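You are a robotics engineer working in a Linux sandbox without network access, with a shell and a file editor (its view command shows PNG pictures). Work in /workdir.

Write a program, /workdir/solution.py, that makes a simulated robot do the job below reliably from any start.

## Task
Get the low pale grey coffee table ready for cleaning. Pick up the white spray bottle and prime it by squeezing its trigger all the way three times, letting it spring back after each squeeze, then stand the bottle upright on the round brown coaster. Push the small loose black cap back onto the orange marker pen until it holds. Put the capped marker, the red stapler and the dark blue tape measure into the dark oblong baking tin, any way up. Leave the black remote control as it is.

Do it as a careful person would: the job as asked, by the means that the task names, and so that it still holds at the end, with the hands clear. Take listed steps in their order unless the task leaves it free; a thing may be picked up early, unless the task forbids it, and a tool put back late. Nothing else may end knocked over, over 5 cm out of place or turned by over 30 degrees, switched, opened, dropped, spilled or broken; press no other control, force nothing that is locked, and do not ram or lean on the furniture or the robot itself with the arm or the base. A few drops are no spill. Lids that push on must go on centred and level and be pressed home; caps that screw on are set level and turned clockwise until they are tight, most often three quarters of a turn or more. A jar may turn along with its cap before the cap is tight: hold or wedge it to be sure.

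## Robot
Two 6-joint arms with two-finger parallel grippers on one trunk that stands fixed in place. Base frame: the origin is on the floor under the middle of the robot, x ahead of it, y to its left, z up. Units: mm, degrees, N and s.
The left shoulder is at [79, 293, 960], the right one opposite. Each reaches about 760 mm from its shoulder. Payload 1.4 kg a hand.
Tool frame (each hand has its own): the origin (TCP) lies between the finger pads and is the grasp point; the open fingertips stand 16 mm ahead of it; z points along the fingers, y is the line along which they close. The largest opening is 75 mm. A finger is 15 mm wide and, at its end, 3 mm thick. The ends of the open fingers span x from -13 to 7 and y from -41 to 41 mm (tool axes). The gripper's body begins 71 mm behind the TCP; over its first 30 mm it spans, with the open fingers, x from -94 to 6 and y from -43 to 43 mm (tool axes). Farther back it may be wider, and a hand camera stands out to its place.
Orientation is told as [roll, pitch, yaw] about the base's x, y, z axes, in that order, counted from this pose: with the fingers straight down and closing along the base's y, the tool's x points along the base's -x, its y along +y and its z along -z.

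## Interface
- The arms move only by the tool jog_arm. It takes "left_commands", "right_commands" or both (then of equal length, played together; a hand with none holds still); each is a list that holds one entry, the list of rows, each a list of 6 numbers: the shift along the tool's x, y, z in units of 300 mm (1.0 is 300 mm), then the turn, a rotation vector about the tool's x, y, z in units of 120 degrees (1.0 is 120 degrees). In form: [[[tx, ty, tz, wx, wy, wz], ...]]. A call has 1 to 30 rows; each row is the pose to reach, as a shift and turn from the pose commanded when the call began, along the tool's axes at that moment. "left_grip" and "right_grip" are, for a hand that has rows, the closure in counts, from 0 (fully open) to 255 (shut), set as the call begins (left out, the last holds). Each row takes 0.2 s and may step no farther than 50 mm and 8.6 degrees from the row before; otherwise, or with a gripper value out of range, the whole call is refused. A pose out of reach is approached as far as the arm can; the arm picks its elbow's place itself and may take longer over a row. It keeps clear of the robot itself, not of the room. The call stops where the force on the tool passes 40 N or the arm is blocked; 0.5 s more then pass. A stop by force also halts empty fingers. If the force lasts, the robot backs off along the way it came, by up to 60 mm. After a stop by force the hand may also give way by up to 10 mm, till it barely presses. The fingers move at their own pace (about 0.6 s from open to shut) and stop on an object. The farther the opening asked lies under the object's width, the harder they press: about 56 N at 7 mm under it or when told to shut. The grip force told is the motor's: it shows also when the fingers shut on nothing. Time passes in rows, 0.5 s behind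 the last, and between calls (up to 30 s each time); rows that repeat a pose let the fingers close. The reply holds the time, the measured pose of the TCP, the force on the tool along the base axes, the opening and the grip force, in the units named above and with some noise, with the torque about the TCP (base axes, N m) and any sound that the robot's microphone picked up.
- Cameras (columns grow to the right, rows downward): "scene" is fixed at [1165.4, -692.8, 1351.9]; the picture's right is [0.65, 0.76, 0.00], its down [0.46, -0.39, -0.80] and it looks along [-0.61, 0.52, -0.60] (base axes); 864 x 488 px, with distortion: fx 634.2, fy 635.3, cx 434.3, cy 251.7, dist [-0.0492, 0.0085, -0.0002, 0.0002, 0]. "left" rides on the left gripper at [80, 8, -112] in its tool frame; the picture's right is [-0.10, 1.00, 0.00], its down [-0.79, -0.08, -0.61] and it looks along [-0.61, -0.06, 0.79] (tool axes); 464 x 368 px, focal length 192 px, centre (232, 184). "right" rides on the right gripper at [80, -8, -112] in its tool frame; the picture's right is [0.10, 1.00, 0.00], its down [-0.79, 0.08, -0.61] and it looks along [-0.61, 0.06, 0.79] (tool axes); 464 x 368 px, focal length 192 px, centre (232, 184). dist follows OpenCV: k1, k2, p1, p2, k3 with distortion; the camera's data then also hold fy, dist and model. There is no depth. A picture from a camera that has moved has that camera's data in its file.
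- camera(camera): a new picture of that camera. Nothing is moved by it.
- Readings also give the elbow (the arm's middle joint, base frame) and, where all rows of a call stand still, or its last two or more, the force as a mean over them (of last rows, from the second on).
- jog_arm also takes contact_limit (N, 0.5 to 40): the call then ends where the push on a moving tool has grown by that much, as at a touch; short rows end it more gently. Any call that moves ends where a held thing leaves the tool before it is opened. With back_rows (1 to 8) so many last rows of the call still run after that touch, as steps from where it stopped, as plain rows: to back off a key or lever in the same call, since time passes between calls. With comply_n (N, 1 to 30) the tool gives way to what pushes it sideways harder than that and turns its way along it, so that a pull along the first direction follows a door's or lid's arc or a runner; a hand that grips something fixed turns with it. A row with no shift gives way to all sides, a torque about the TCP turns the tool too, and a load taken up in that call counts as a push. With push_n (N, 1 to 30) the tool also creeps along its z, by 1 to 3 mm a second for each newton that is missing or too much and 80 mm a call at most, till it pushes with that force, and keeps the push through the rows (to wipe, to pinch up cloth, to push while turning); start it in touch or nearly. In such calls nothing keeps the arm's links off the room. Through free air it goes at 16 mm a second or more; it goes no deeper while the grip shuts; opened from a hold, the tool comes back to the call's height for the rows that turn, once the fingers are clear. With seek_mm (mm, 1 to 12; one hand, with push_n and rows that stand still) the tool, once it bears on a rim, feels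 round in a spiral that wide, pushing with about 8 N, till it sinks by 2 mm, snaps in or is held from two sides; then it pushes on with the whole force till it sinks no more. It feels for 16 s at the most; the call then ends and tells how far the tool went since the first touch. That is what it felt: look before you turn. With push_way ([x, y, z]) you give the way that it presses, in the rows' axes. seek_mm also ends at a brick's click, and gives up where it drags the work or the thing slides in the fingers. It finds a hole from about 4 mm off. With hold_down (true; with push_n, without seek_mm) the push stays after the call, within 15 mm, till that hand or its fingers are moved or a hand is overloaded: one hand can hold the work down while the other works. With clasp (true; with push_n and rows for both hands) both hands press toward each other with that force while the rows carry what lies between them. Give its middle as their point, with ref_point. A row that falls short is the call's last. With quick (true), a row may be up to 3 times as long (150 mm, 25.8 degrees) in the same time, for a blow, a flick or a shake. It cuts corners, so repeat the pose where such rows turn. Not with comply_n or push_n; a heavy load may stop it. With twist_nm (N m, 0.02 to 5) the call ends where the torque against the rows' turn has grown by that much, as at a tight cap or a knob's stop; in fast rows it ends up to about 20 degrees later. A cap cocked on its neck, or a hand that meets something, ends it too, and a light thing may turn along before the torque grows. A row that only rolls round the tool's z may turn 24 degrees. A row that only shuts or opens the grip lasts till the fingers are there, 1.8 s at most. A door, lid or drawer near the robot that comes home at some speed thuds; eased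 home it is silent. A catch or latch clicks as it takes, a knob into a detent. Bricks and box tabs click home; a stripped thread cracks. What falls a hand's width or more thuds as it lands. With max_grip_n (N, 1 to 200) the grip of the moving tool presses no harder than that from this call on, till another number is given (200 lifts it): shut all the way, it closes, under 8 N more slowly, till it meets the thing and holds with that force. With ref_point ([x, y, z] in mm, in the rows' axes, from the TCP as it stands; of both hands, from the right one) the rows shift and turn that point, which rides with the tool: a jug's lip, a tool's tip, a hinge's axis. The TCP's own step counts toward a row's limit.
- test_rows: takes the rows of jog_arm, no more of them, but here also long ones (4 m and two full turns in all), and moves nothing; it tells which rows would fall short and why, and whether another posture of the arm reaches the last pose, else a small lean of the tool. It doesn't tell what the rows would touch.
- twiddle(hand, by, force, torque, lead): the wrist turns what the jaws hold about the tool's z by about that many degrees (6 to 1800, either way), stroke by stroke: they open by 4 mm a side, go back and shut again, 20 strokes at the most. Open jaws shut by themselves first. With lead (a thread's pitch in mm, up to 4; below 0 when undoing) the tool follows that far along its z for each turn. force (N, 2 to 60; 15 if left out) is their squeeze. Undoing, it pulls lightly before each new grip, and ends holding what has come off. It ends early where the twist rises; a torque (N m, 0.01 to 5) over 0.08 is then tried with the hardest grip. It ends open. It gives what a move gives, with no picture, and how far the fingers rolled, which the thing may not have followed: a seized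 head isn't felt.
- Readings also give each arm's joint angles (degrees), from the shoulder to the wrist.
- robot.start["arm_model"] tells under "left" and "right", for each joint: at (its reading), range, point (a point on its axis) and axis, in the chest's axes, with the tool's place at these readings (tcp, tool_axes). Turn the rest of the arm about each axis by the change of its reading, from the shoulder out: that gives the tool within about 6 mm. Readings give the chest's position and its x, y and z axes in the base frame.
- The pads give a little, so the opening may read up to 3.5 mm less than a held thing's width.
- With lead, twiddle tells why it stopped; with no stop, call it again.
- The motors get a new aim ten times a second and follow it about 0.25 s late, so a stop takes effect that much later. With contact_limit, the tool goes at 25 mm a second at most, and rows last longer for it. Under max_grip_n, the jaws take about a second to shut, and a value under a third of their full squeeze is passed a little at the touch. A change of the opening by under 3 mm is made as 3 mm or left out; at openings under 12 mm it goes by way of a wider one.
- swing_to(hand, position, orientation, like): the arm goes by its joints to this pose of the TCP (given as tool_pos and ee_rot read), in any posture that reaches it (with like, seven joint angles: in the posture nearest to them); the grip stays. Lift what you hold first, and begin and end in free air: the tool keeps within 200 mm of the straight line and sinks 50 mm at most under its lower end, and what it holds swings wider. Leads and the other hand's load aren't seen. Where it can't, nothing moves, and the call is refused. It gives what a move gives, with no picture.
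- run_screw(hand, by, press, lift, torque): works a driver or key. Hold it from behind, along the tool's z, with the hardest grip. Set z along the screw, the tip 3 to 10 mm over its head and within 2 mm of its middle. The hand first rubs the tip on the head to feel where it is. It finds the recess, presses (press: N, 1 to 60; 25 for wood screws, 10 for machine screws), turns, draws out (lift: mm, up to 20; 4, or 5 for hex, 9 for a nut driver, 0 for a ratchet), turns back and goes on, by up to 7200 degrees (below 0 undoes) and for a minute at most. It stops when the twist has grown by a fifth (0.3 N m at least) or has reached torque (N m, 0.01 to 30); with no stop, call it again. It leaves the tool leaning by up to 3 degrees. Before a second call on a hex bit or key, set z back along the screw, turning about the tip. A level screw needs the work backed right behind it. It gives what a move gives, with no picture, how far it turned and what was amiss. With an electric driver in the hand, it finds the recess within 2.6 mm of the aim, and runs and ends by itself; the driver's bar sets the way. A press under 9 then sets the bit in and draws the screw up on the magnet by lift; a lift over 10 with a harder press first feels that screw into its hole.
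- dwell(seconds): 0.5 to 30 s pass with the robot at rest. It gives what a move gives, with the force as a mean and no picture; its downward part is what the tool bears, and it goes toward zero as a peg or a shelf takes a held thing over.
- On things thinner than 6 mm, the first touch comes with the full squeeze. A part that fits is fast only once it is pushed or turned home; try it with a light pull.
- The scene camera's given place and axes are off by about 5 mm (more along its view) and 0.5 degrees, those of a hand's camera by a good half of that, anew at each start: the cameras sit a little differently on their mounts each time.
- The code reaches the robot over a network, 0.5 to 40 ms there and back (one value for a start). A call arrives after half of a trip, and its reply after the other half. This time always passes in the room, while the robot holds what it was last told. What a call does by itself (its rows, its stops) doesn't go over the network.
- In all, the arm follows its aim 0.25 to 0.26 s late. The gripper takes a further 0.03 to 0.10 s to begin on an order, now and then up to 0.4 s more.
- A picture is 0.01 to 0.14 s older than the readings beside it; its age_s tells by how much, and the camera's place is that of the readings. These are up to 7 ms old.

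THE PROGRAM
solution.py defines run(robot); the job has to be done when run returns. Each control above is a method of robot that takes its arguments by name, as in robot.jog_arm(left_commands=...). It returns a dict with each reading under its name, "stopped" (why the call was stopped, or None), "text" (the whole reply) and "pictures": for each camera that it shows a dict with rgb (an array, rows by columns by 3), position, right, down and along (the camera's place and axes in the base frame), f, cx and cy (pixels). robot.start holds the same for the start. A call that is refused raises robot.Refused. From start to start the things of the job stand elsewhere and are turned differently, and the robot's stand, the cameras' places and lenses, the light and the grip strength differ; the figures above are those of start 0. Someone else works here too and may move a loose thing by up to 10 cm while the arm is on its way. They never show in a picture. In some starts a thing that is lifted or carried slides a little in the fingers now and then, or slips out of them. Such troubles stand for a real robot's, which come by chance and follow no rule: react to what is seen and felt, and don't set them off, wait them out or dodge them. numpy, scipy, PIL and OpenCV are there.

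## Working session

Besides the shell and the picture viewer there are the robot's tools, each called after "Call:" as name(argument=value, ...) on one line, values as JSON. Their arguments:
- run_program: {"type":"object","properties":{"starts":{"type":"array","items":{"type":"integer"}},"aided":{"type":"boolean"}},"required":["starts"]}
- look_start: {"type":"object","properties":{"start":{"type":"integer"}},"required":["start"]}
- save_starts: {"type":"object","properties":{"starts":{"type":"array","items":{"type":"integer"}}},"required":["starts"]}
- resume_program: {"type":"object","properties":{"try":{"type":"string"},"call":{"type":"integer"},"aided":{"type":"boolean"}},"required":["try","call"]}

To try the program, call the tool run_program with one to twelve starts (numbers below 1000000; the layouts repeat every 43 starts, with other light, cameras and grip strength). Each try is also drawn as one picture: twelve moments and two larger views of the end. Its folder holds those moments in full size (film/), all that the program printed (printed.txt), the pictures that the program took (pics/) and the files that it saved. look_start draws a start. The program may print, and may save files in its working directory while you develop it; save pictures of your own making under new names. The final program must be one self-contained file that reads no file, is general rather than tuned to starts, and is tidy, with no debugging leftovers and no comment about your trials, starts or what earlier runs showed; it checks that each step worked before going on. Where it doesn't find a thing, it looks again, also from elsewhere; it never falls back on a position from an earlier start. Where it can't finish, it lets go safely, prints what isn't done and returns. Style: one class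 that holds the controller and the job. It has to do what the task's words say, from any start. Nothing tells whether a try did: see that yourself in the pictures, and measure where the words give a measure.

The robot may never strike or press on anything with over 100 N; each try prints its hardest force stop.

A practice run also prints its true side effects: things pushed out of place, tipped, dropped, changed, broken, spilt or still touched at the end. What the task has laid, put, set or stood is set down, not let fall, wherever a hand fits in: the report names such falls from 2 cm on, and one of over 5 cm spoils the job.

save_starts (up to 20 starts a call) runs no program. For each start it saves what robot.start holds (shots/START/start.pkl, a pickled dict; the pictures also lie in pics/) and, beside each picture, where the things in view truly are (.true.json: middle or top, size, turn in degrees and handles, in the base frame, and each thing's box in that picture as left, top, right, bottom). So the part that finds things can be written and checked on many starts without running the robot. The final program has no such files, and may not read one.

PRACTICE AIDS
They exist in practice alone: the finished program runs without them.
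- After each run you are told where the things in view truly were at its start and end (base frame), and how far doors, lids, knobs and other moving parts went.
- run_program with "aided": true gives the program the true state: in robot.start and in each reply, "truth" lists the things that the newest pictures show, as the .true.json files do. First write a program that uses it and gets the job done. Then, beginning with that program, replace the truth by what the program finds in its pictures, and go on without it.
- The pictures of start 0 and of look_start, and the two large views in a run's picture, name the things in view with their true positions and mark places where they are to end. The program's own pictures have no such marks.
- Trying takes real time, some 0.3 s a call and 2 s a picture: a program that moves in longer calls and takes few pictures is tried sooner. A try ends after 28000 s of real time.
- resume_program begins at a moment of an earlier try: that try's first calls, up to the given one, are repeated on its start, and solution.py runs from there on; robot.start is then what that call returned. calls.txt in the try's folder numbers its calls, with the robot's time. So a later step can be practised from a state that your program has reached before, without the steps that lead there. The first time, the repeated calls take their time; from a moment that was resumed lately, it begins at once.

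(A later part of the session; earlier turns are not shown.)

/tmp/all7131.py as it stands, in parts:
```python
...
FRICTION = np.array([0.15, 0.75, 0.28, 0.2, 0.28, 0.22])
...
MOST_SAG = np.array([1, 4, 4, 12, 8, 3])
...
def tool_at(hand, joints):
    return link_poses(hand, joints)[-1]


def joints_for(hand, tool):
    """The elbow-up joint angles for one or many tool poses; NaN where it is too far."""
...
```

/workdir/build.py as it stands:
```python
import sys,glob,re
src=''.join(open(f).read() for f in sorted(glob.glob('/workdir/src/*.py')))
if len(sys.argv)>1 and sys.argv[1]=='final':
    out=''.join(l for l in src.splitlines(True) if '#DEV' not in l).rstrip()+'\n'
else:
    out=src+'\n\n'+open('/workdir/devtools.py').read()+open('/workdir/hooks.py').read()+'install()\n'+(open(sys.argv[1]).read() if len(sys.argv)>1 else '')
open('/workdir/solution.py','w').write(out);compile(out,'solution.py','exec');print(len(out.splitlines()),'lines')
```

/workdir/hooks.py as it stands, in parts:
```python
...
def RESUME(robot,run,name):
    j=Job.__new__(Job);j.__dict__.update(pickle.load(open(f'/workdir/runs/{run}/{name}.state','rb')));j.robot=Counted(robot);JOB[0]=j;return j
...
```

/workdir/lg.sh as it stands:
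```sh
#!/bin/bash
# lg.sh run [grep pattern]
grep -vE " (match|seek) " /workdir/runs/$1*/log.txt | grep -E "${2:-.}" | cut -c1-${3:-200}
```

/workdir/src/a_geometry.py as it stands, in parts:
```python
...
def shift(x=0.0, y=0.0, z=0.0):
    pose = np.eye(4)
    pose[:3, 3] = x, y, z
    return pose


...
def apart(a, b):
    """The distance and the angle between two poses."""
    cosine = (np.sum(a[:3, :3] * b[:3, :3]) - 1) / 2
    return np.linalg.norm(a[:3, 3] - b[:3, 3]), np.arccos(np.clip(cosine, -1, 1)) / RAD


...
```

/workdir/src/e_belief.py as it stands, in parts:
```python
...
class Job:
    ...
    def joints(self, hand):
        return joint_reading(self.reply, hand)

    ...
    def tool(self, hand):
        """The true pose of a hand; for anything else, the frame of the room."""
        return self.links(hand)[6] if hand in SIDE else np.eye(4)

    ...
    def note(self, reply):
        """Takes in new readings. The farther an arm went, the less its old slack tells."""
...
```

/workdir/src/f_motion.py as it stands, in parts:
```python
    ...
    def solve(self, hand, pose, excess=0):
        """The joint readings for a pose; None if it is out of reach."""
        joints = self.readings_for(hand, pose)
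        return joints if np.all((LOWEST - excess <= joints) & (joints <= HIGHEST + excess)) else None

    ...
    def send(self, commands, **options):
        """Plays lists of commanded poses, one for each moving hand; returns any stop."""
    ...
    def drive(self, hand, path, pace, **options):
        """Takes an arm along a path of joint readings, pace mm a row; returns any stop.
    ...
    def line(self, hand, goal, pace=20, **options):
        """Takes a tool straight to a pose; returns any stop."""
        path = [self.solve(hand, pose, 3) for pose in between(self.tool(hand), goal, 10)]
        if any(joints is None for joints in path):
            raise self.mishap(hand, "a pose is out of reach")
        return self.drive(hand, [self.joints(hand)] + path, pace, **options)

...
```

```bash
cd /workdir && cat zoom.py ovs.py; ./lg.sh 024_start1 "PIC|nib|elect pen" 120 | awk '$1>122 && $1<152 || /elect/'; grep -E "elect pen" runs/024_start[156]/log.txt; ./lg.sh 024_start5 "PIC|line up|TROUBLE|glide" 100 | awk '($1>215 && $1<221) || ($1>484 && $1<494)|| ($1>549 && $1<558)'; ./lg.sh 024_start6 "PIC|line up|TROUBLE|glide" 100 | awk '($1>45 && $1<58) || ($1>186 && $1<201)'
```

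```text
from off import *
# zoom.py run name size id... : raw (brightened) and overlaid crops round a thing
run,name,size=sys.argv[1],sys.argv[2],int(sys.argv[3]);T=[]
for n in sys.argv[4:]:
    j,v=load(run,int(n));j.study(v);back=inverse(j.eye(v.camera))
    c=project(v,carry(back@j.pose(name),(50*Z if name in('pen','marker') else 0*Z)));o=np.clip(np.rint(c-size/2),0,v.size-size).astype(int)
    k=400//size;rgb=v.raw['rgb'] if v.camera in SIDE else v.rgb.astype(np.uint8)
    im=cv2.resize(rgb[o[1]:o[1]+size,o[0]:o[0]+size,::-1].copy(),None,fx=k,fy=k,interpolation=cv2.INTER_CUBIC)
    im=(255*(im/255.)**0.6).astype(np.uint8);ov=im.copy()
    for m in j.things:
        if m in(name,'pen','cap','marker'): draw(ov,v,SHAPES[m],back@j.pose(m),k,off=o)
    cv2.putText(ov,f'{n} {v.camera}',(5,20),0,.6,(0,255,255),2);T.append(np.vstack([im,ov]))
cv2.imwrite('v/o.jpg',np.hstack(T),[1,90])
import sys,glob,cv2,numpy as np
# usage: ovs.py run ids... [-k scale] [-c cols]
a=sys.argv[1:];k=0.6;c=3
if '-k' in a: i=a.index('-k');k=float(a[i+1]);del a[i:i+2]
if '-c' in a: i=a.index('-c');c=int(a[i+1]);del a[i:i+2]
d=glob.glob(f'runs/{a[0]}*')[0] if not a[0].startswith('/') else a[0]
ids=[]
for s in a[1:]:
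    if '-' in s: x,y=s.split('-');ids+=range(int(x),int(y)+1)
    else: ids.append(int(s))
ims=[cv2.imread(f'{d}/ov/{i:03d}.jpg') for i in ids];ims=[i for i in ims if i is not None]
W,H=int(928*k),int(600*k);c=min(c,len(ims));S=np.zeros((H*((len(ims)+c-1)//c),W*c,3),np.uint8)
for n,im in enumerate(ims):
    im=cv2.resize(im,None,fx=k,fy=k,interpolation=cv2.INTER_AREA)[:H,:W];S[n//c*H:n//c*H+im.shape[0],n%c*W:n%c*W+im.shape[1]]=im
cv2.imwrite('v/o.jpg',S,[1,88])
  31.9 elect pen [(3.57, 430.0, -103.0, 16)]
 122.6 PIC 23 left
 122.6 nib 1.02 943.0 [ True  True]
 122.6 PIC 24 scene
 132.9 nib -0.48 280.0 [ True  True]
 132.9 PIC 25 right
 134.8 nib -0.53 248.0 [ True  True]
 134.8 PIC 26 right
 138.0 nib -0.06 246.0 [ True  True]
 138.0 PIC 27 right
 138.0 nib -1.42 946.0 [False  True]
 138.0 PIC 28 scene
 140.7 nib -0.44 245.0 [ True  True]
 140.7 PIC 29 right
 142.8 nib -0.56 223.0 [ True  True]
 142.8 PIC 30 right
 145.9 nib 0.11 230.0 [ True  True]
 145.9 PIC 31 right
 145.9 nib 1.66 944.0 [ True False]
 145.9 PIC 32 scene
 148.7 nib -0.22 274.0 [ True  True]
 148.7 PIC 33 right
 150.6 nib -0.27 249.0 [ True  True]
 150.6 PIC 34 right
runs/024_start1/log.txt:  31.9 elect pen [(3.57, 430.0, -103.0, 16)]
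runs/024_start5/log.txt:  31.8 elect pen [(1.93, 350.0, -153.0, 15)]
runs/024_start6/log.txt:  31.9 elect pen [(3.32, 442.0, -60.0, 16)]
 215.9 PIC 41 scene
 215.9 PIC 42 right
 215.9 PIC 43 scene
 215.9 PIC 44 left
 215.9 PIC 45 right
 215.9 line up None 2.4 59.2
 218.6 PIC 46 scene
 218.6 PIC 47 left
 218.6 PIC 48 right
 218.6 line up None 1.9 40.4
 220.0 PIC 49 scene
 220.0 PIC 50 left
 220.0 PIC 51 right
 220.0 line up None 0.7 40.6
 220.0 TROUBLE the pen doesn't show in front of the cap [('cap_pen', 1891), ('line_up', 1832)]
 484.8 PIC 126 right
 486.7 glide right 1.9 0.2
 486.7 PIC 127 right
 488.4 glide right 2.8 0.4
 489.7 glide right 3.6 0.3
 491.2 glide right 6.8 0.7
 492.8 glide right 7.9 0.7
 492.8 TROUBLE the arm met something [('<lambda>', 1993), ('stow', 1938), ('fetch', 1622), ('take', 
 549.2 PIC 135 left
 551.0 glide left 1.6 0.4
 551.0 PIC 136 left
 552.7 glide left 1.9 0.6
 554.0 glide left 3.7 0.4
 555.6 glide left 6.3 0.5
 557.1 glide left 6.3 0.5
 557.1 TROUBLE the arm met something [('<lambda>', 1994), ('stow', 1938), ('fetch', 1622), ('take', 
  50.7 PIC 10 left
  52.6 glide left 7.9 1.2
  54.0 glide left 1.3 0.3
  54.0 PIC 11 left
  55.7 glide left 1.1 0.3
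  57.5 TROUBLE the fingers didn't get round the bottle [('prime_bottle', 1679), ('fetch', 1622), ('t
 187.2 PIC 35 scene
 187.2 PIC 36 left
 187.2 PIC 37 scene
 187.2 PIC 38 right
 187.2 PIC 39 left
 187.2 line up True 2.5 58.5
 190.2 PIC 40 scene
 190.2 PIC 41 right
 190.2 PIC 42 left
 190.2 line up True 7.8 36.5
 192.7 PIC 43 scene
 192.7 PIC 44 right
 192.7 PIC 45 left
 192.7 line up True 4.8 27.5
 194.9 PIC 46 scene
 194.9 PIC 47 right
 194.9 PIC 48 left
 194.9 line up True 5.8 27.1
 196.7 PIC 49 scene
 196.7 PIC 50 right
 196.7 PIC 51 left
 196.7 line up True 2.3 23.4
 198.8 PIC 52 scene
 198.8 PIC 53 right
 198.8 PIC 54 left
 198.8 line up True 4.6 22.8
 200.4 PIC 55 scene
 200.4 PIC 56 right
 200.4 PIC 57 left
 200.4 line up True 2.4 25.3
```

```bash
cd /workdir && timeout 200 python zoom.py 024_start1 pen 130 25 26 29 33 && cp v/o.jpg v/a.jpg && python ovs.py 024_start5 44 45 47 48 -k 0.6 -c 2 && cp v/o.jpg v/b.jpg; grep -E "match" runs/024_start5/log.txt | awk '($1>215 && $1<219)' | grep -E "pen|cap"; grep -E "match" runs/024_start1/log.txt | awk '($1>132 && $1<151)' | grep -E "right pen"
```

```text
 215.9 match scene pen (0.95, 0.48, 0.6)
 215.9 match scene cap None
 215.9 match scene cap None
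 215.9 match right pen None
 215.9 match right cap (1.0, 0.18, 0.0)
 215.9 match scene pen (0.97, 0.46, 0.0)
 215.9 match scene cap None
 215.9 match scene cap None
 215.9 match left pen (0.78, 0.59, 0.4)
 215.9 match left cap None
 215.9 match left cap None
 215.9 match right pen None
 215.9 match right pen None
 215.9 match right cap (1.0, 0.18, 0.0)
 218.6 match scene pen (0.97, 0.46, 0.0)
 218.6 match scene cap None
 218.6 match scene cap None
 218.6 match left pen (0.78, 0.59, 0.2)
 218.6 match left cap None
 218.6 match left cap None
 218.6 match right pen None
 218.6 match right pen None
 218.6 match right cap (1.0, 0.18, 0.0)
 132.9 match right pen (0.96, 1.0, 0.3)
 134.8 match right pen (0.97, 1.0, 0.4)
 138.0 match right pen (0.82, 1.0, 0.8)
 140.7 match right pen (0.85, 1.0, 0.3)
 142.8 match right pen (0.84, 1.0, 0.1)
 145.9 match right pen (0.97, 1.0, 4.5)
 148.7 match right pen (0.97, 1.0, 0.3)
 150.6 match right pen (1.0, 1.0, 0.5)
```

View /workdir/v/a.jpg

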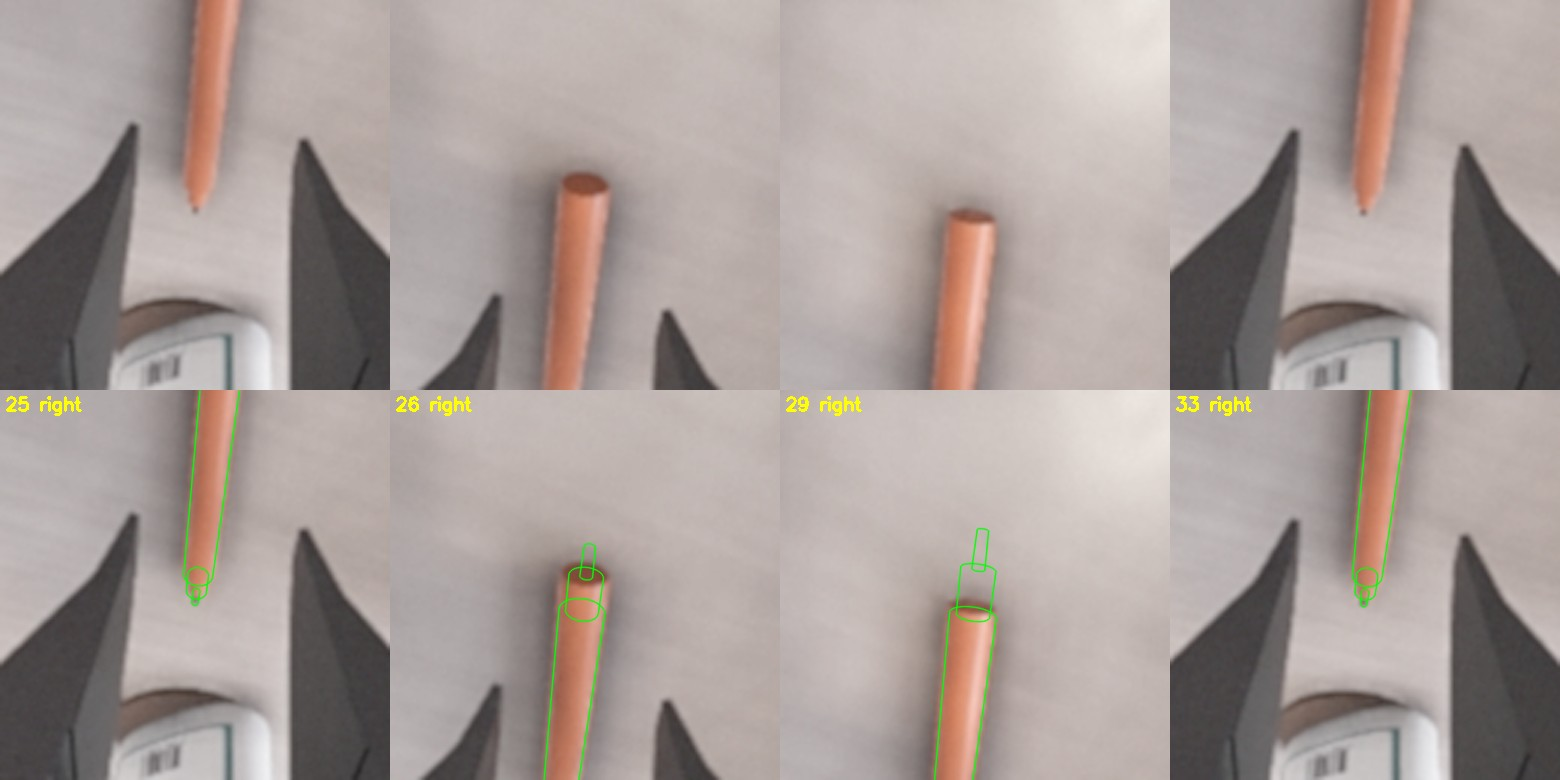

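View /workdir/v/b.jpg

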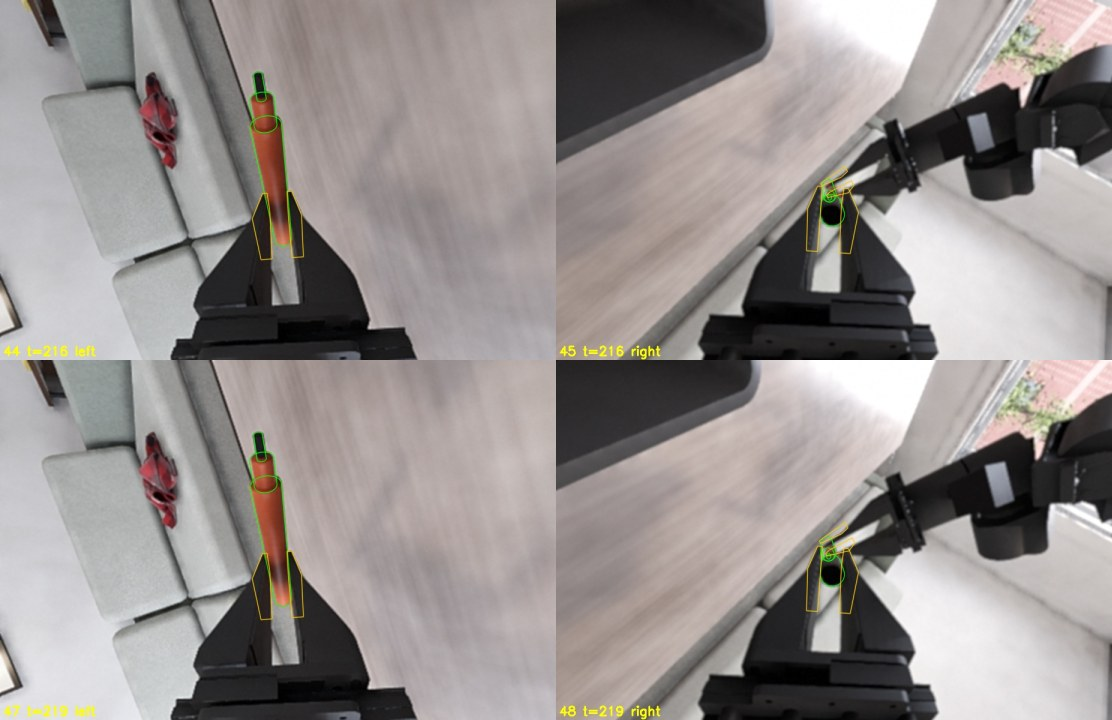

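```bash
cd /workdir && timeout 200 python zoom.py 024_start6 pen 80 39 42 45 48 51 && cp v/o.jpg v/a.jpg; grep -E "match|truth" runs/024_start6/log.txt | awk '($1>187 && $1<195)' | grep -E "pen|cap" | cut -c1-170
```

```text
 187.2 match scene pen (0.95, 0.72, 0.5)
 187.2 match scene cap (1.0, 0.3, 0.4)
 187.2 truth {'marker pen': ([412.0, -70.0, 690.0], 116.0, 64), 'marker cap': ([455.0, 25.0, 741.0], 3.0, 63)}
 187.2 match left pen (1.0, 0.54, 1.3)
 187.2 match left cap (1.0, 0.27, 0.1)
 187.2 match left cap (1.0, 0.27, 0.1)
 187.2 truth {'marker pen': ([412.0, -70.0, 690.0], 116.0, 64), 'marker cap': ([455.0, 25.0, 741.0], 3.0, 63)}
 187.2 match scene pen (1.0, 0.73, 0.1)
 187.2 match scene cap (1.0, 0.28, 0.0)
 187.2 match scene cap (1.0, 0.28, 0.0)
 187.2 truth {'marker pen': ([412.0, -70.0, 690.0], 116.0, 64), 'marker cap': ([455.0, 25.0, 741.0], 3.0, 63)}
 187.2 match right pen (0.96, 0.3, 1.7)
 187.2 match right cap None
 187.2 match right pen (0.96, 0.3, 2.0)
 187.2 match right cap None
 187.2 truth {'marker pen': ([412.0, -70.0, 690.0], 116.0, 64), 'marker cap': ([455.0, 25.0, 741.0], 3.0, 63)}
 187.2 match left pen (1.0, 1.0, 0.1)
 187.2 match left pen (1.0, 0.55, 0.1)
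 187.2 match left cap (1.0, 0.27, 0.0)
 187.2 match left cap (1.0, 0.27, 0.0)
 187.2 truth {'marker pen': ([412.0, -70.0, 690.0], 116.0, 64), 'marker cap': ([455.0, 25.0, 741.0], 3.0, 63)}
 190.2 match scene pen (1.0, 0.72, 0.2)
 190.2 match scene cap (1.0, 0.22, 0.7)
 190.2 match scene cap (1.0, 0.22, 0.7)
 190.2 truth {'marker pen': ([412.0, -70.0, 690.0], 116.0, 64), 'marker cap': ([444.0, 13.0, 725.0], 3.0, 65)}
 190.2 match right pen (1.0, 0.23, 0.1)
 190.2 match right cap None
 190.2 match right pen (1.0, 0.23, 0.1)
 190.2 match right cap None
 190.2 truth {'marker pen': ([412.0, -70.0, 690.0], 116.0, 64), 'marker cap': ([444.0, 13.0, 725.0], 3.0, 65)}
 190.2 match left pen (0.97, 0.98, 0.3)
 190.2 match left pen (0.98, 0.56, 0.2)
 190.2 match left cap (1.0, 0.27, 0.0)
 190.2 match left cap (1.0, 0.27, 0.0)
 190.2 truth {'marker pen': ([412.0, -70.0, 690.0], 116.0, 64), 'marker cap': ([444.0, 13.0, 725.0], 3.0, 65)}
 192.7 match scene pen (0.98, 0.72, 0.3)
 192.7 match scene cap (1.0, 0.26, 0.2)
 192.7 match scene cap (1.0, 0.26, 0.2)
 192.7 truth {'marker pen': ([412.0, -70.0, 690.0], 116.0, 64), 'marker cap': ([444.0, -1.0, 730.0], 3.0, 65)}
 192.7 match right pen (0.9, 0.26, 0.6)
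 192.7 match right cap None
 192.7 match right pen (0.9, 0.26, 0.6)
 192.7 match right cap None
 192.7 truth {'marker pen': ([412.0, -70.0, 690.0], 116.0, 64), 'marker cap': ([444.0, -1.0, 731.0], 3.0, 65)}
 192.7 match left pen (1.0, 0.67, 0.1)
 192.7 match left pen (1.0, 0.44, 0.1)
 192.7 match left cap (1.0, 0.15, 0.0)
 192.7 match left cap (1.0, 0.15, 0.0)
 192.7 truth {'marker pen': ([412.0, -70.0, 690.0], 116.0, 64), 'marker cap': ([444.0, -1.0, 731.0], 3.0, 65)}
 194.9 match scene pen (1.0, 0.73, 0.5)
 194.9 match scene cap (1.0, 0.26, 0.0)
 194.9 match scene cap (1.0, 0.26, 0.0)
 194.9 truth {'marker pen': ([412.0, -70.0, 690.0], 116.0, 64), 'marker cap': ([445.0, -2.0, 730.0], 2.0, 65)}
 194.9 match right pen (0.95, 0.24, 0.3)
 194.9 match right cap None
 194.9 match right pen (0.95, 0.24, 0.3)
 194.9 match right cap None
 194.9 truth {'marker pen': ([412.0, -70.0, 690.0], 116.0, 64), 'marker cap': ([445.0, -2.0, 730.0], 2.0, 65)}
 194.9 match left pen (1.0, 0.7, 0.1)
 194.9 match left pen (0.97, 0.47, 0.1)
 194.9 match left cap (1.0, 0.17, 0.0)
 194.9 match left cap (1.0, 0.17, 0.0)
 194.9 truth {'marker pen': ([412.0, -70.0, 690.0], 116.0, 64), 'marker cap': ([445.0, -2.0, 730.0], 2.0, 65)}
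```

View /workdir/v/a.jpg

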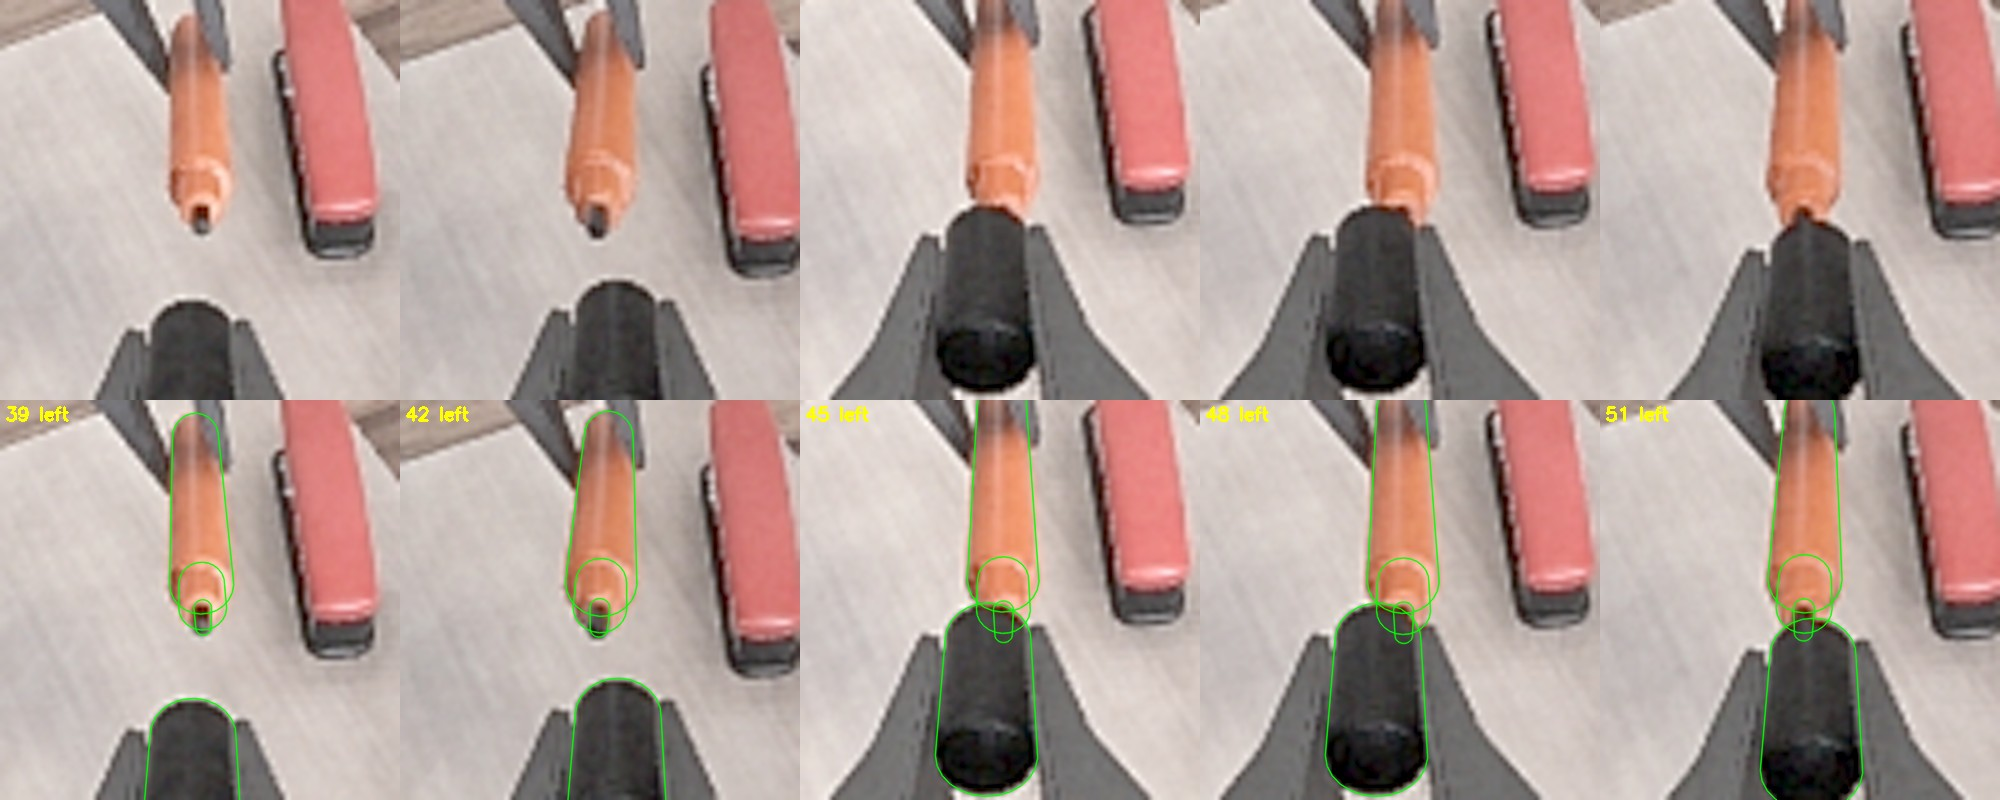

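```bash
cd /workdir && cat drv.py | head -40; cat > drv2.py <<'EOF'
import json,sys,numpy as np
np.set_printoptions(precision=2,suppress=True,linewidth=200,formatter={'float':'{:6.2f}'.format})
run,t0,t1=sys.argv[1],float(sys.argv[2]),float(sys.argv[3])
prev=None
for l in open(f'runs/{run}/drive.txt'):
    h,held,p0,p1,aim,got,way,y,t=json.loads(l)
    if t0<=t<=t1:
        p0,p1,aim,got,way=map(np.array,(p0,p1,aim,got,way))
        print(f'{t:.0f}',h,'q',p1.round(0));print('   want',p1-p0,'\n   daim',aim-prev if prev is not None else '','\n   got ',got-p0,'\n   lag ',aim-got);prev=aim
EOF
python drv2.py 024_start5 486 493; python drv2.py 024_start6 188 201
```

```text
import sys,json,glob,numpy as np
np.set_printoptions(precision=1,suppress=True,linewidth=200)
t0,t1=float(sys.argv[2]),float(sys.argv[3])
for l in open(glob.glob(f'runs/{sys.argv[1]}*')[0]+'/drive.txt'):
    h,held,s,g,a,act,way,u,t=json.loads(l)
    if t0<=t<=t1: print(t,h,held,'goal',np.array(g),'goal-act',np.subtract(g,act),'aim-act',np.subtract(a,act))
487 right q [ -0.00  78.00 131.00 -28.00 -19.00 -94.00]
   want [  3.76   8.69  -5.04  -4.04  -0.57   2.61] 
   daim  
   got  [  3.90   8.40  -5.40  -3.60  -0.50   2.70] 
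   lag  [  0.07   0.86  -0.28  -0.36  -0.52  -0.22]
488 right q [  1.00  82.00 128.00 -31.00 -19.00 -92.00]
   want [  1.77   4.80  -2.79  -2.62  -0.18   2.07] 
   daim [  1.77   4.80  -2.79  -2.62  -0.18   2.07] 
   got  [  1.50   5.30  -2.80  -3.10  -0.40   1.50] 
   lag  [  0.34   0.35  -0.26   0.11  -0.30   0.34]
490 right q [  1.00  82.00 128.00 -31.00 -19.00 -92.00]
   want [  0.23  -0.55  -0.04   0.45   0.23   0.59] 
   daim [  0.23  -2.05  -0.04   0.85   0.79   0.59] 
   got  [  0.40  -1.30  -0.20   1.40   0.20   0.50] 
   lag  [  0.17  -0.40  -0.10  -0.44   0.29   0.43]
491 right q [  1.00  82.00 128.00 -31.00 -19.00 -92.00]
   want [ -0.18   0.73   0.14  -0.96   0.03   0.10] 
   daim [ -0.48   2.23   0.70  -1.36   0.03   0.10] 
   got  [ -0.30   1.50   0.60  -1.90   0.10   0.50] 
   lag  [ -0.02   0.33  -0.00   0.10   0.22   0.03]
493 right q [  1.00  82.00 128.00 -31.00 -19.00 -92.00]
   want [  0.10  -0.79  -0.48   0.93  -0.07  -0.40] 
   daim [  0.40  -2.29  -1.04   1.33  -0.07  -0.84] 
   got  [  0.20  -1.40  -1.30   1.80   0.10  -0.60] 
   lag  [  0.18  -0.56   0.26  -0.37   0.05  -0.21]
190 left q [-17.00  82.00  61.00  49.00  64.00 -81.00]
   want [ -2.16  -0.12   5.00  -9.08   3.18  -4.66] 
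   daim  
   got  [ -2.00   0.40   5.40  -9.20   3.00  -4.80] 
   lag  [ -0.23   0.08  -0.12   0.19   0.57  -0.03]
193 left q [-18.00  81.00  63.00  44.00  64.00 -86.00]
   want [ -1.65  -1.47   2.24  -4.52   0.14  -4.06] 
   daim [ -1.65  -2.97   2.24  -4.52   0.14  -4.06] 
   got  [ -1.70  -1.90   1.80  -4.10   0.20  -4.10] 
   lag  [ -0.18  -0.99   0.33  -0.23   0.51   0.01]
195 left q [-18.00  81.00  63.00  45.00  65.00 -85.00]
   want [ -0.00   0.85  -0.18  -0.16   0.32   0.46] 
   daim [ -0.00   2.35  -0.74  -0.16   0.32   0.90] 
   got  [  0.00   0.50  -0.30  -0.90   0.50   0.50] 
   lag  [ -0.19   0.86  -0.12   0.51   0.33   0.40]
197 left q [-18.00  82.00  62.00  45.00  65.00 -84.00]
   want [ -0.10   0.79  -0.28   0.56  -0.09   0.92] 
   daim [ -0.10   0.79  -0.28   0.96  -0.65   0.92] 
   got  [ -0.10   1.00  -0.30   1.10  -0.10   1.10] 
   lag  [ -0.19   0.66  -0.10   0.37  -0.22   0.23]
199 left q [-18.00  81.00  63.00  44.00  64.00 -85.00]
   want [ -0.09  -0.73   0.55  -0.63  -0.48  -0.76] 
   daim [ -0.09  -2.23   1.11  -1.03  -0.48  -1.20] 
   got  [  0.00  -0.20   0.60   0.00  -0.20  -0.50] 
   lag  [ -0.28  -1.37   0.42  -0.65  -0.50  -0.47]
200 left q [-18.00  81.00  64.00  43.00  65.00 -86.00]
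   want [ -0.05  -1.11   1.32  -2.20  -0.07  -1.82] 
   daim [ -0.05  -1.11   1.32  -2.20  -0.07  -1.82] 
   got  [  0.00  -1.60   1.40  -2.60  -0.50  -2.30] 
   lag  [ -0.33  -0.88   0.34  -0.25  -0.07   0.01]
```

```bash
cd /workdir && cat > x8.py <<'EOF'
def run(robot):
    j=RESUME(robot,'024_start6','faced');j.note(robot.start)
    rng=np.random.default_rng(1)
    def fine(hand,goal,mode):
        arm=j.arms[hand];q0=j.joints(hand);q=j.solve(hand,goal,3)
        base=joints_for(hand,arm.command)
        way=np.where(abs(q-q0)>0.08,np.sign(q-q0),arm.way)
        if mode in 'AB':
            j.line(hand,goal,5 if mode=='A' else 1.5);return
        if mode=='C':   # plain increment, half lead
            aims=np.linspace(base,base+(q-q0)+0.5*FRICTION*(way-arm.way),5)[1:]
        if mode=='D':   # dither, 1 row per half cycle
            mid=q+arm.sag;amp=np.linspace(1.5,0.2,10)*(-1)**np.arange(10)
            aims=[*np.linspace(base,mid,3)[1:],*(mid+a*FRICTION for a in amp),mid];way=0*way
        if mode=='E':   # dither, 2 rows per half cycle
            mid=q+arm.sag;amp=np.repeat(np.linspace(1.5,0.2,10)*(-1)**np.arange(10),2)
            aims=[*np.linspace(base,mid,3)[1:],*(mid+a*FRICTION for a in amp),mid];way=0*way
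        if mode=='F':   # big dither, 1 row per half cycle
            mid=q+arm.sag;amp=np.linspace(3,0.2,16)*(-1)**np.arange(16)
            aims=[*np.linspace(base,mid,3)[1:],*(mid+a*FRICTION for a in amp),mid];way=0*way
        arm.way=way
        j.send({hand:[tool_at(hand,a) for a in aims]})
        arm.sag=np.clip(arm.sag+(1 if mode=='C' else 0.6)*(q-j.joints(hand)),-MOST_SAG,MOST_SAG) if mode!='C' else joints_for(hand,arm.command)-j.joints(hand)-FRICTION*way
    for hand in ('left','right'):
        home=j.tool(hand)
        for mode in 'ABCDEF':
            E=[];Q=[]
            for i in range(13):
                goal=shift(*rng.normal(0,2,3))@home
                fine(hand,goal,mode)
                E.append(apart(j.tool(hand),goal)[0]);Q.append(j.joints(hand)-j.solve(hand,goal,3))
            print(hand,mode,'mm',np.round(E,1),'rms %.1f'%np.sqrt(np.mean(np.square(E[2:]))),'deg',np.sqrt(np.mean(np.square(Q[2:]),axis=0)).round(2))
EOF
python build.py x8.py
```

```text
2110 lines
```

Call:
resume_program(try="024_start6", call=175)

```text
start 6: the program crashed; ended at 593 s after 216 calls; force stops 0; side effects: marker is still touched; marker/cap is still touched; picture: runs/025_start6/film.png
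truly, at the start (base frame, mm): spray bottle middle [685.0, 166.0, 587.0], turned 59.0 degrees; spray bottle trigger middle [666.0, 135.0, 677.0], turned to -0.0 degrees (shut 0.0, open 20.0); coaster middle [622.0, -32.0, 455.0], turned -72.0 degrees; marker pen middle [437.0, -57.0, 459.0], turned 107.0 degrees; loaf tin middle [421.0, 215.0, 487.0], turned 161.0 degrees; stapler middle [275.0, -228.0, 468.0], turned 70.0 degrees; tape measure middle [345.0, 390.0, 485.0], turned 12.0 degrees; marker cap middle [320.0, -6.0, 467.0], turned 0.0 degrees; stapler arm middle [275.0, -227.0, 493.0], turned to -0.0 degrees (shut 0.0, open 9.0); coffee table middle [505.0, 244.0, 225.0], turned 0.0 degrees
truly, at the end (base frame, mm): spray bottle middle [625.0, -41.0, 593.0], turned -33.0 degrees; spray bottle trigger middle [594.0, -21.0, 683.0], turned to -0.0 degrees (shut 0.0, open 20.0); coaster middle [622.0, -32.0, 455.0], turned -73.0 degrees; marker pen middle [417.0, -70.0, 695.0], turned 117.0 degrees; loaf tin middle [421.0, 215.0, 487.0], turned 162.0 degrees; stapler middle [275.0, -228.0, 468.0], turned 70.0 degrees; tape measure middle [345.0, 390.0, 485.0], turned 12.0 degrees; marker cap middle [457.0, 26.0, 736.0], turned 3.0 degrees; stapler arm middle [275.0, -227.0, 493.0], turned to -0.0 degrees (shut 0.0, open 9.0); coffee table middle [505.0, 244.0, 225.0], turned 0.0 degrees; remote control middle [695.0, -206.0, 461.0], turned 60.0 degrees
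truly, parts that move: spray bottle trigger turns from 0 (shut) to 20 (open) degrees: -0 at the start, -0 to 20 on the way, -0 at the end; stapler arm turns from 0 (shut) to 9 (open) degrees: -0 at the start, -0 to -0 on the way, -0 at the end
left A mm [0.6 2.4 2.5 0.8 1.8 2.7 1.2 0.9 1.6 2.3 1.8 3.7 3. ] rms 2.2 deg [0.12 0.26 0.45 0.45 0.09 0.39]
left B mm [1.9 1.6 1.  1.8 1.3 0.4 1.4 2.  1.7 1.6 1.5 2.5 3.2] rms 1.8 deg [0.11 0.32 0.52 0.46 0.11 0.28]
left C mm [6.3 2.8 9.6 2.2 3.1 1.6 8.  3.4 1.1 8.2 1.1 4.8 2.1] rms 5.1 deg [0.07 0.56 0.67 0.55 0.09 0.28]
left D mm [2.9 4.7 3.9 1.6 1.9 1.1 2.8 2.7 3.4 4.8 0.5 4.1 2.9] rms 3.0 deg [0.1  0.22 0.51 0.55 0.11 0.26]
left E mm [5.5 5.6 1.9 1.2 2.3 3.5 1.7 0.8 0.6 1.7 1.4 2.3 4. ] rms 2.2 deg [0.09 0.18 0.34 0.43 0.08 0.24]
left F mm [4.5 1.8 1.2 1.7 2.3 1.7 2.2 7.6 4.4 0.7 1.2 0.9 0.7] rms 3.0 deg [0.06 0.21 0.36 0.41 0.08 0.23]
right A mm [0.9 1.7 1.5 1.5 0.5 1.3 0.7 1.  0.3 1.  0.7 2.6 4.2] rms 1.7 deg [0.09 0.18 0.33 0.41 0.1  0.25]
right B mm [1.1 1.6 0.7 0.5 0.6 1.8 0.7 2.  1.5 2.8 3.9 1.4 1.4] rms 1.9 deg [0.1  0.26 0.36 0.27 0.12 0.21]
right C mm [1.5 0.9 2.8 2.5 1.8 1.7 2.4 1.5 3.8 3.4 3.4 3.4 3. ] rms 2.8 deg [0.15 0.37 0.3  0.42 0.08 0.36]
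right D mm [3.1 1.2 1.1 1.3 1.3 2.6 1.1 1.6 0.7 1.7 0.8 2.6 1. ] rms 1.6 deg [0.07 0.13 0.21 0.36 0.09 0.13]
right E mm [1.  0.8 1.  1.3 0.8 2.9 1.4 1.1 1.  1.4 1.5 1.6 0.4] rms 1.4 deg [0.06 0.11 0.21 0.2  0.09 0.05]
Traceback (most recent call last):
  File "solution.py", line 2108, in run
    fine(hand,goal,mode)
    ~~~~^^^^^^^^^^^^^^^^
  File "solution.py", line 2100, in fine
    j.send({hand:[tool_at(hand,a) for a in aims]})
    ~~~~~~^^^^^^^^^^^^^^^^^^^^^^^^^^^^^^^^^^^^^^^^
  File "solution.py", line 1044, in send
    self.note(self.robot.jog_arm(**rows, **options))
              ~~~~~~~~~~~~~~~~~~^^^^^^^^^^^^^^^^^^^
  File "solution.py", line 2059, in f
    s.n+=1;r=getattr(s.r,k)(**a)
             ~~~~~~~~~~~~~~^^^^^
Refused: row 4 steps farther than a row can; nothing moved
```

```bash
cd /workdir && python build.py && cat > fric2.py <<'EOF'
import json,glob,numpy as np
np.set_printoptions(precision=2,suppress=True,linewidth=200)
R=[]
for f in glob.glob('runs/02[2345]*/drive.txt'):
    prev={}
    for l in open(f):
        h,held,p0,p1,aim,got,way,y,t=json.loads(l);p0,p1,aim,got,way=map(np.array,(p0,p1,aim,got,way))
        if h in prev and prev[h][0]==held and held!='bottle' and abs(prev[h][1]-p0).max()<0.25 and abs(p1-p0).max()<12:
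            _,_,lag0,way0=prev[h]
            lever=20+264*np.sin(np.radians(p1[1]))+252*np.sin(np.radians(p1[1]+p1[2]-14))*0.6
            R.append((lever,p1,(aim-got)-lag0,way-way0,p1-p0,got-p1,f))
        prev[h]=(held,got,aim-got,way)
print(len(R))
for k in range(6):
    S=[(r[0],r[2][k]/r[3][k],abs(r[4][k])) for r in R if abs(r[3][k])==2];S=np.array(S)
    print('J',k+1,len(S),'mean %.2f sd %.2f'%(S[:,1].mean(),S[:,1].std()),'by lever',[(a,round(S[(S[:,0]>=a)&(S[:,0]<b),1].mean(),2),int(((S[:,0]>=a)&(S[:,0]<b)).sum())) for a,b in((0,220),(220,270),(270,320),(320,360),(360,500))],
      'by size',[(a,round(S[(S[:,2]>=a)&(S[:,2]<b),1].mean(),2)) for a,b in((0,.3),(.3,.7),(.7,1.5),(1.5,20))])
E=np.array([r[5] for r in R]);print('rms resid',np.sqrt((E**2).mean(0)))
for f in sorted({r[6] for r in R}):
    print(f[5:16],[round(float(np.mean([r[2][k]/r[3][k] for r in R if abs(r[3][k])==2 and r[6]==f] or [0])),2) for k in range(6)])
EOF
python fric2.py 2>/dev/null | sed 's/np.float64//g'
```

```text
2078 lines
436
J 1 109 mean 0.14 sd 0.07 by lever [(0, (0.11), 1), (220, (0.13), 18), (270, (0.11), 14), (320, (0.13), 25), (360, (0.15), 51)] by size [(0, (0.1)), (0.3, (0.14)), (0.7, (0.21)), (1.5, (0.19))]
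J 2 134 mean 0.73 sd 0.19 by lever [(0, (0.43), 2), (220, (0.48), 21), (270, (0.66), 20), (320, (0.77), 25), (360, (0.83), 66)] by size [(0, (0.72)), (0.3, (0.71)), (0.7, (0.71)), (1.5, (0.78))]
J 3 163 mean 0.23 sd 0.23 by lever [(0, (0.21), 2), (220, (0.09), 25), (270, (0.1), 25), (320, (0.26), 34), (360, (0.31), 77)] by size [(0, (0.22)), (0.3, (0.17)), (0.7, (0.22)), (1.5, (0.28))]
J 4 185 mean 0.17 sd 0.29 by lever [(0, (0.38), 2), (220, (-0.06), 23), (270, (0.15), 20), (320, (0.2), 45), (360, (0.2), 95)] by size [(0, (0.11)), (0.3, (0.13)), (0.7, (0.09)), (1.5, (0.3))]
J 5 150 mean 0.27 sd 0.10 by lever [(0, (0.48), 1), (220, (0.25), 17), (270, (0.27), 21), (320, (0.31), 25), (360, (0.27), 86)] by size [(0, (0.26)), (0.3, (0.27)), (0.7, (0.31)), (1.5, (0.36))]
J 6 169 mean 0.19 sd 0.12 by lever [(0, (0.29), 2), (220, (0.18), 20), (270, (0.2), 19), (320, (0.2), 33), (360, (0.19), 95)] by size [(0, (0.18)), (0.3, (0.17)), (0.7, (0.22)), (1.5, (0.23))]
rms resid [0.13 0.36 0.48 0.54 0.18 0.24]
022_start0/ [0.15, 0.74, 0.28, 0.28, 0.22, 0.23]
022_start2/ [0.14, 0.66, 0.18, 0.1, 0.34, 0.24]
022_start5/ [0.13, 0.6, 0.11, 0.06, 0.25, 0.14]
022_start6/ [0.18, 0.8, 0.28, 0.32, 0.27, 0.19]
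024_start1/ [0.14, 0.85, 0.29, 0.21, 0.28, 0.21]
024_start4/ [0.09, 0.74, 0.14, 0.19, 0.25, 0.22]
024_start5/ [0.13, 0.56, 0.15, 0.1, 0.29, 0.23]
024_start6/ [0.12, 0.78, 0.27, 0.01, 0.24, 0.16]
025_start6/ [0.14, 0.83, 0.28, 0.24, 0.29, 0.19]
```

```bash
cd /workdir && cat >> fric2.py <<'EOF'
print('---')
Q=np.array([r[1] for r in R]);L=np.array([r[2] for r in R]);W=np.array([r[3] for r in R]);D=np.array([r[4] for r in R])
rad=np.radians
up=20+264*np.sin(rad(Q[:,1]));fore=252*np.sin(rad(Q[:,1]+Q[:,2]-14));hand=np.sin(rad(Q[:,1]+Q[:,2]+Q[:,3]))
out=(up+fore+74*hand)/400
for k in (1,2,3):
    for nm,F in (('own',W[:,[k]]),('own*out',np.c_[W[:,k],W[:,k]*out]),('own*parts',np.c_[W[:,k],W[:,k]*up/264,W[:,k]*fore/252,W[:,k]*hand]),('cross',np.c_[W[:,k],W[:,k]*out,W[:,[i for i in(1,2,3) if i!=k]]]),('+D',np.c_[W[:,k],W[:,k]*out,D[:,1:4]])):
        c=np.linalg.lstsq(F,L[:,k],rcond=None)[0];print('J',k+1,nm,c,'rms %.3f'%np.sqrt(np.mean((L[:,k]-F@c)**2)))
print(np.corrcoef(E[:,1:4].T))
EOF
python fric2.py 2>/dev/null | sed -n '/---/,$p'
```

```text
---
J 2 own [0.73] rms 0.364
J 2 own*out [0.27 0.47] rms 0.337
J 2 own*parts [0.17 0.41 0.3  0.06] rms 0.336
J 2 cross [ 0.33  0.38 -0.04  0.02] rms 0.332
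J 2 +D [ 0.28  0.45 -0.01 -0.02 -0.01] rms 0.331
J 3 own [0.23] rms 0.483
J 3 own*out [-0.14  0.37] rms 0.467
J 3 own*parts [0.01 0.1  0.2  0.22] rms 0.462
J 3 cross [-0.11  0.32 -0.05 -0.01] rms 0.465
J 3 +D [-0.15  0.38  0.02  0.03  0.03] rms 0.466
J 4 own [0.17] rms 0.556
J 4 own*out [-0.2   0.36] rms 0.544
J 4 own*parts [ 0.14 -0.1   0.21  0.19] rms 0.539
J 4 cross [-0.11  0.26  0.08 -0.01] rms 0.538
J 4 +D [-0.22  0.37 -0.06 -0.06 -0.02] rms 0.540
[[ 1.   -0.41 -0.09]
 [-0.41  1.   -0.63]
 [-0.09 -0.63  1.  ]]
```

```bash
cd /workdir && python drv2.py 024_start6 49 58; python drv2.py 024_start6 66 73;  python ovs.py 024_start6 10 11 12 13 -k 0.6 -c 2; grep -E "match.*bottle" runs/024_start6/log.txt | awk '$1>49 && $1<73'
```

```text
51 left q [-28.00  72.00  55.00  22.00 -51.00 -60.00]
   want [-58.10  51.40 -59.74  -3.00 -50.15 -59.93] 
   daim  
   got  [-58.00  51.30 -58.50  -3.40 -49.30 -60.00] 
   lag  [ -0.16   0.80  -0.75  -0.11  -0.70  -0.22]
53 left q [-25.00  80.00  43.00  23.00 -49.00 -56.00]
   want [  3.17   8.63 -13.61   1.46   0.36   3.43] 
   daim [  3.47   8.63 -14.17   1.86   0.36   3.87] 
   got  [  3.20   8.30 -13.90   1.00  -0.30   3.60] 
   lag  [  0.12   1.13  -1.03   0.75  -0.03   0.05]
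54 left q [-25.00  80.00  43.00  23.00 -49.00 -56.00]
   want [ -0.03   0.33   0.30   0.48   0.65  -0.15] 
   daim [ -0.03   0.33   0.86   0.48   1.21  -0.59] 
   got  [ -0.10   0.60  -0.30   1.10   0.80  -0.50] 
   lag  [  0.18   0.86   0.13   0.13   0.38  -0.04]
56 left q [-23.00  85.00  35.00  24.00 -49.00 -54.00]
   want [  1.70   4.69  -6.86   0.20   0.64   2.33] 
   daim [  1.70   4.69  -7.42   0.20   0.64   2.77] 
   got  [  1.60   4.20  -5.80  -0.60   0.70   2.60] 
   lag  [  0.29   1.34  -1.49   0.94   0.32   0.13]
58 left q [-22.00  91.00  26.00  27.00 -48.00 -53.00]
   want [  1.44   6.27 -10.47   3.24   0.64   1.42] 
   daim [  1.44   6.27 -10.47   3.24   0.64   1.42] 
   got  [  1.50   5.70 -12.00   2.40   0.80   1.00] 
   lag  [  0.22   1.92   0.04   1.77   0.16   0.54]
68 left q [-25.00  77.00  65.00 -16.00 -53.00 -38.00]
   want [  2.23   2.96  -4.58   0.20   1.67   1.89] 
   daim  
   got  [  2.20   2.10  -4.40   0.70   1.80   1.90] 
   lag  [  0.25   0.91  -0.37   0.04   0.14   0.08]
69 left q [-25.00  77.00  65.00 -16.00 -53.00 -38.00]
   want [  0.01   0.86  -0.17  -0.49  -0.13  -0.00] 
   daim [  0.01   0.86  -0.17  -0.89  -0.69  -0.00] 
   got  [  0.10   1.20  -0.30  -0.70  -0.30   0.10] 
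   lag  [  0.15   0.57  -0.23  -0.15  -0.25  -0.02]
70 left q [-25.00  77.00  65.00 -16.00 -53.00 -37.00]
   want [ -0.10  -0.33   0.14   0.21   0.16  -0.10] 
   daim [ -0.40  -1.83   0.70   0.61   0.72  -0.54] 
   got  [ -0.20  -0.20  -0.10   0.70   0.10  -0.60] 
   lag  [ -0.05  -1.06   0.56  -0.24   0.37   0.04]
72 left q [-23.00  80.00  60.00 -16.00 -52.00 -36.00]
   want [  1.60   3.08  -4.76   0.10   1.23   2.05] 
   daim [  1.90   4.58  -5.32   0.10   1.23   2.49] 
   got  [  1.70   2.60  -4.00  -0.50   1.40   1.90] 
   lag  [  0.16   0.92  -0.76   0.36   0.20   0.63]
  50.7 match left bottle (0.92, 1.0, 0.8)
  54.0 match left bottle (0.95, 0.93, 0.8)
  60.7 match scene bottle (0.6, 1.0, 7.7)
  63.6 match left bottle (0.88, 1.0, 2.3)
  65.8 match left bottle (0.76, 0.95, 1.0)
```

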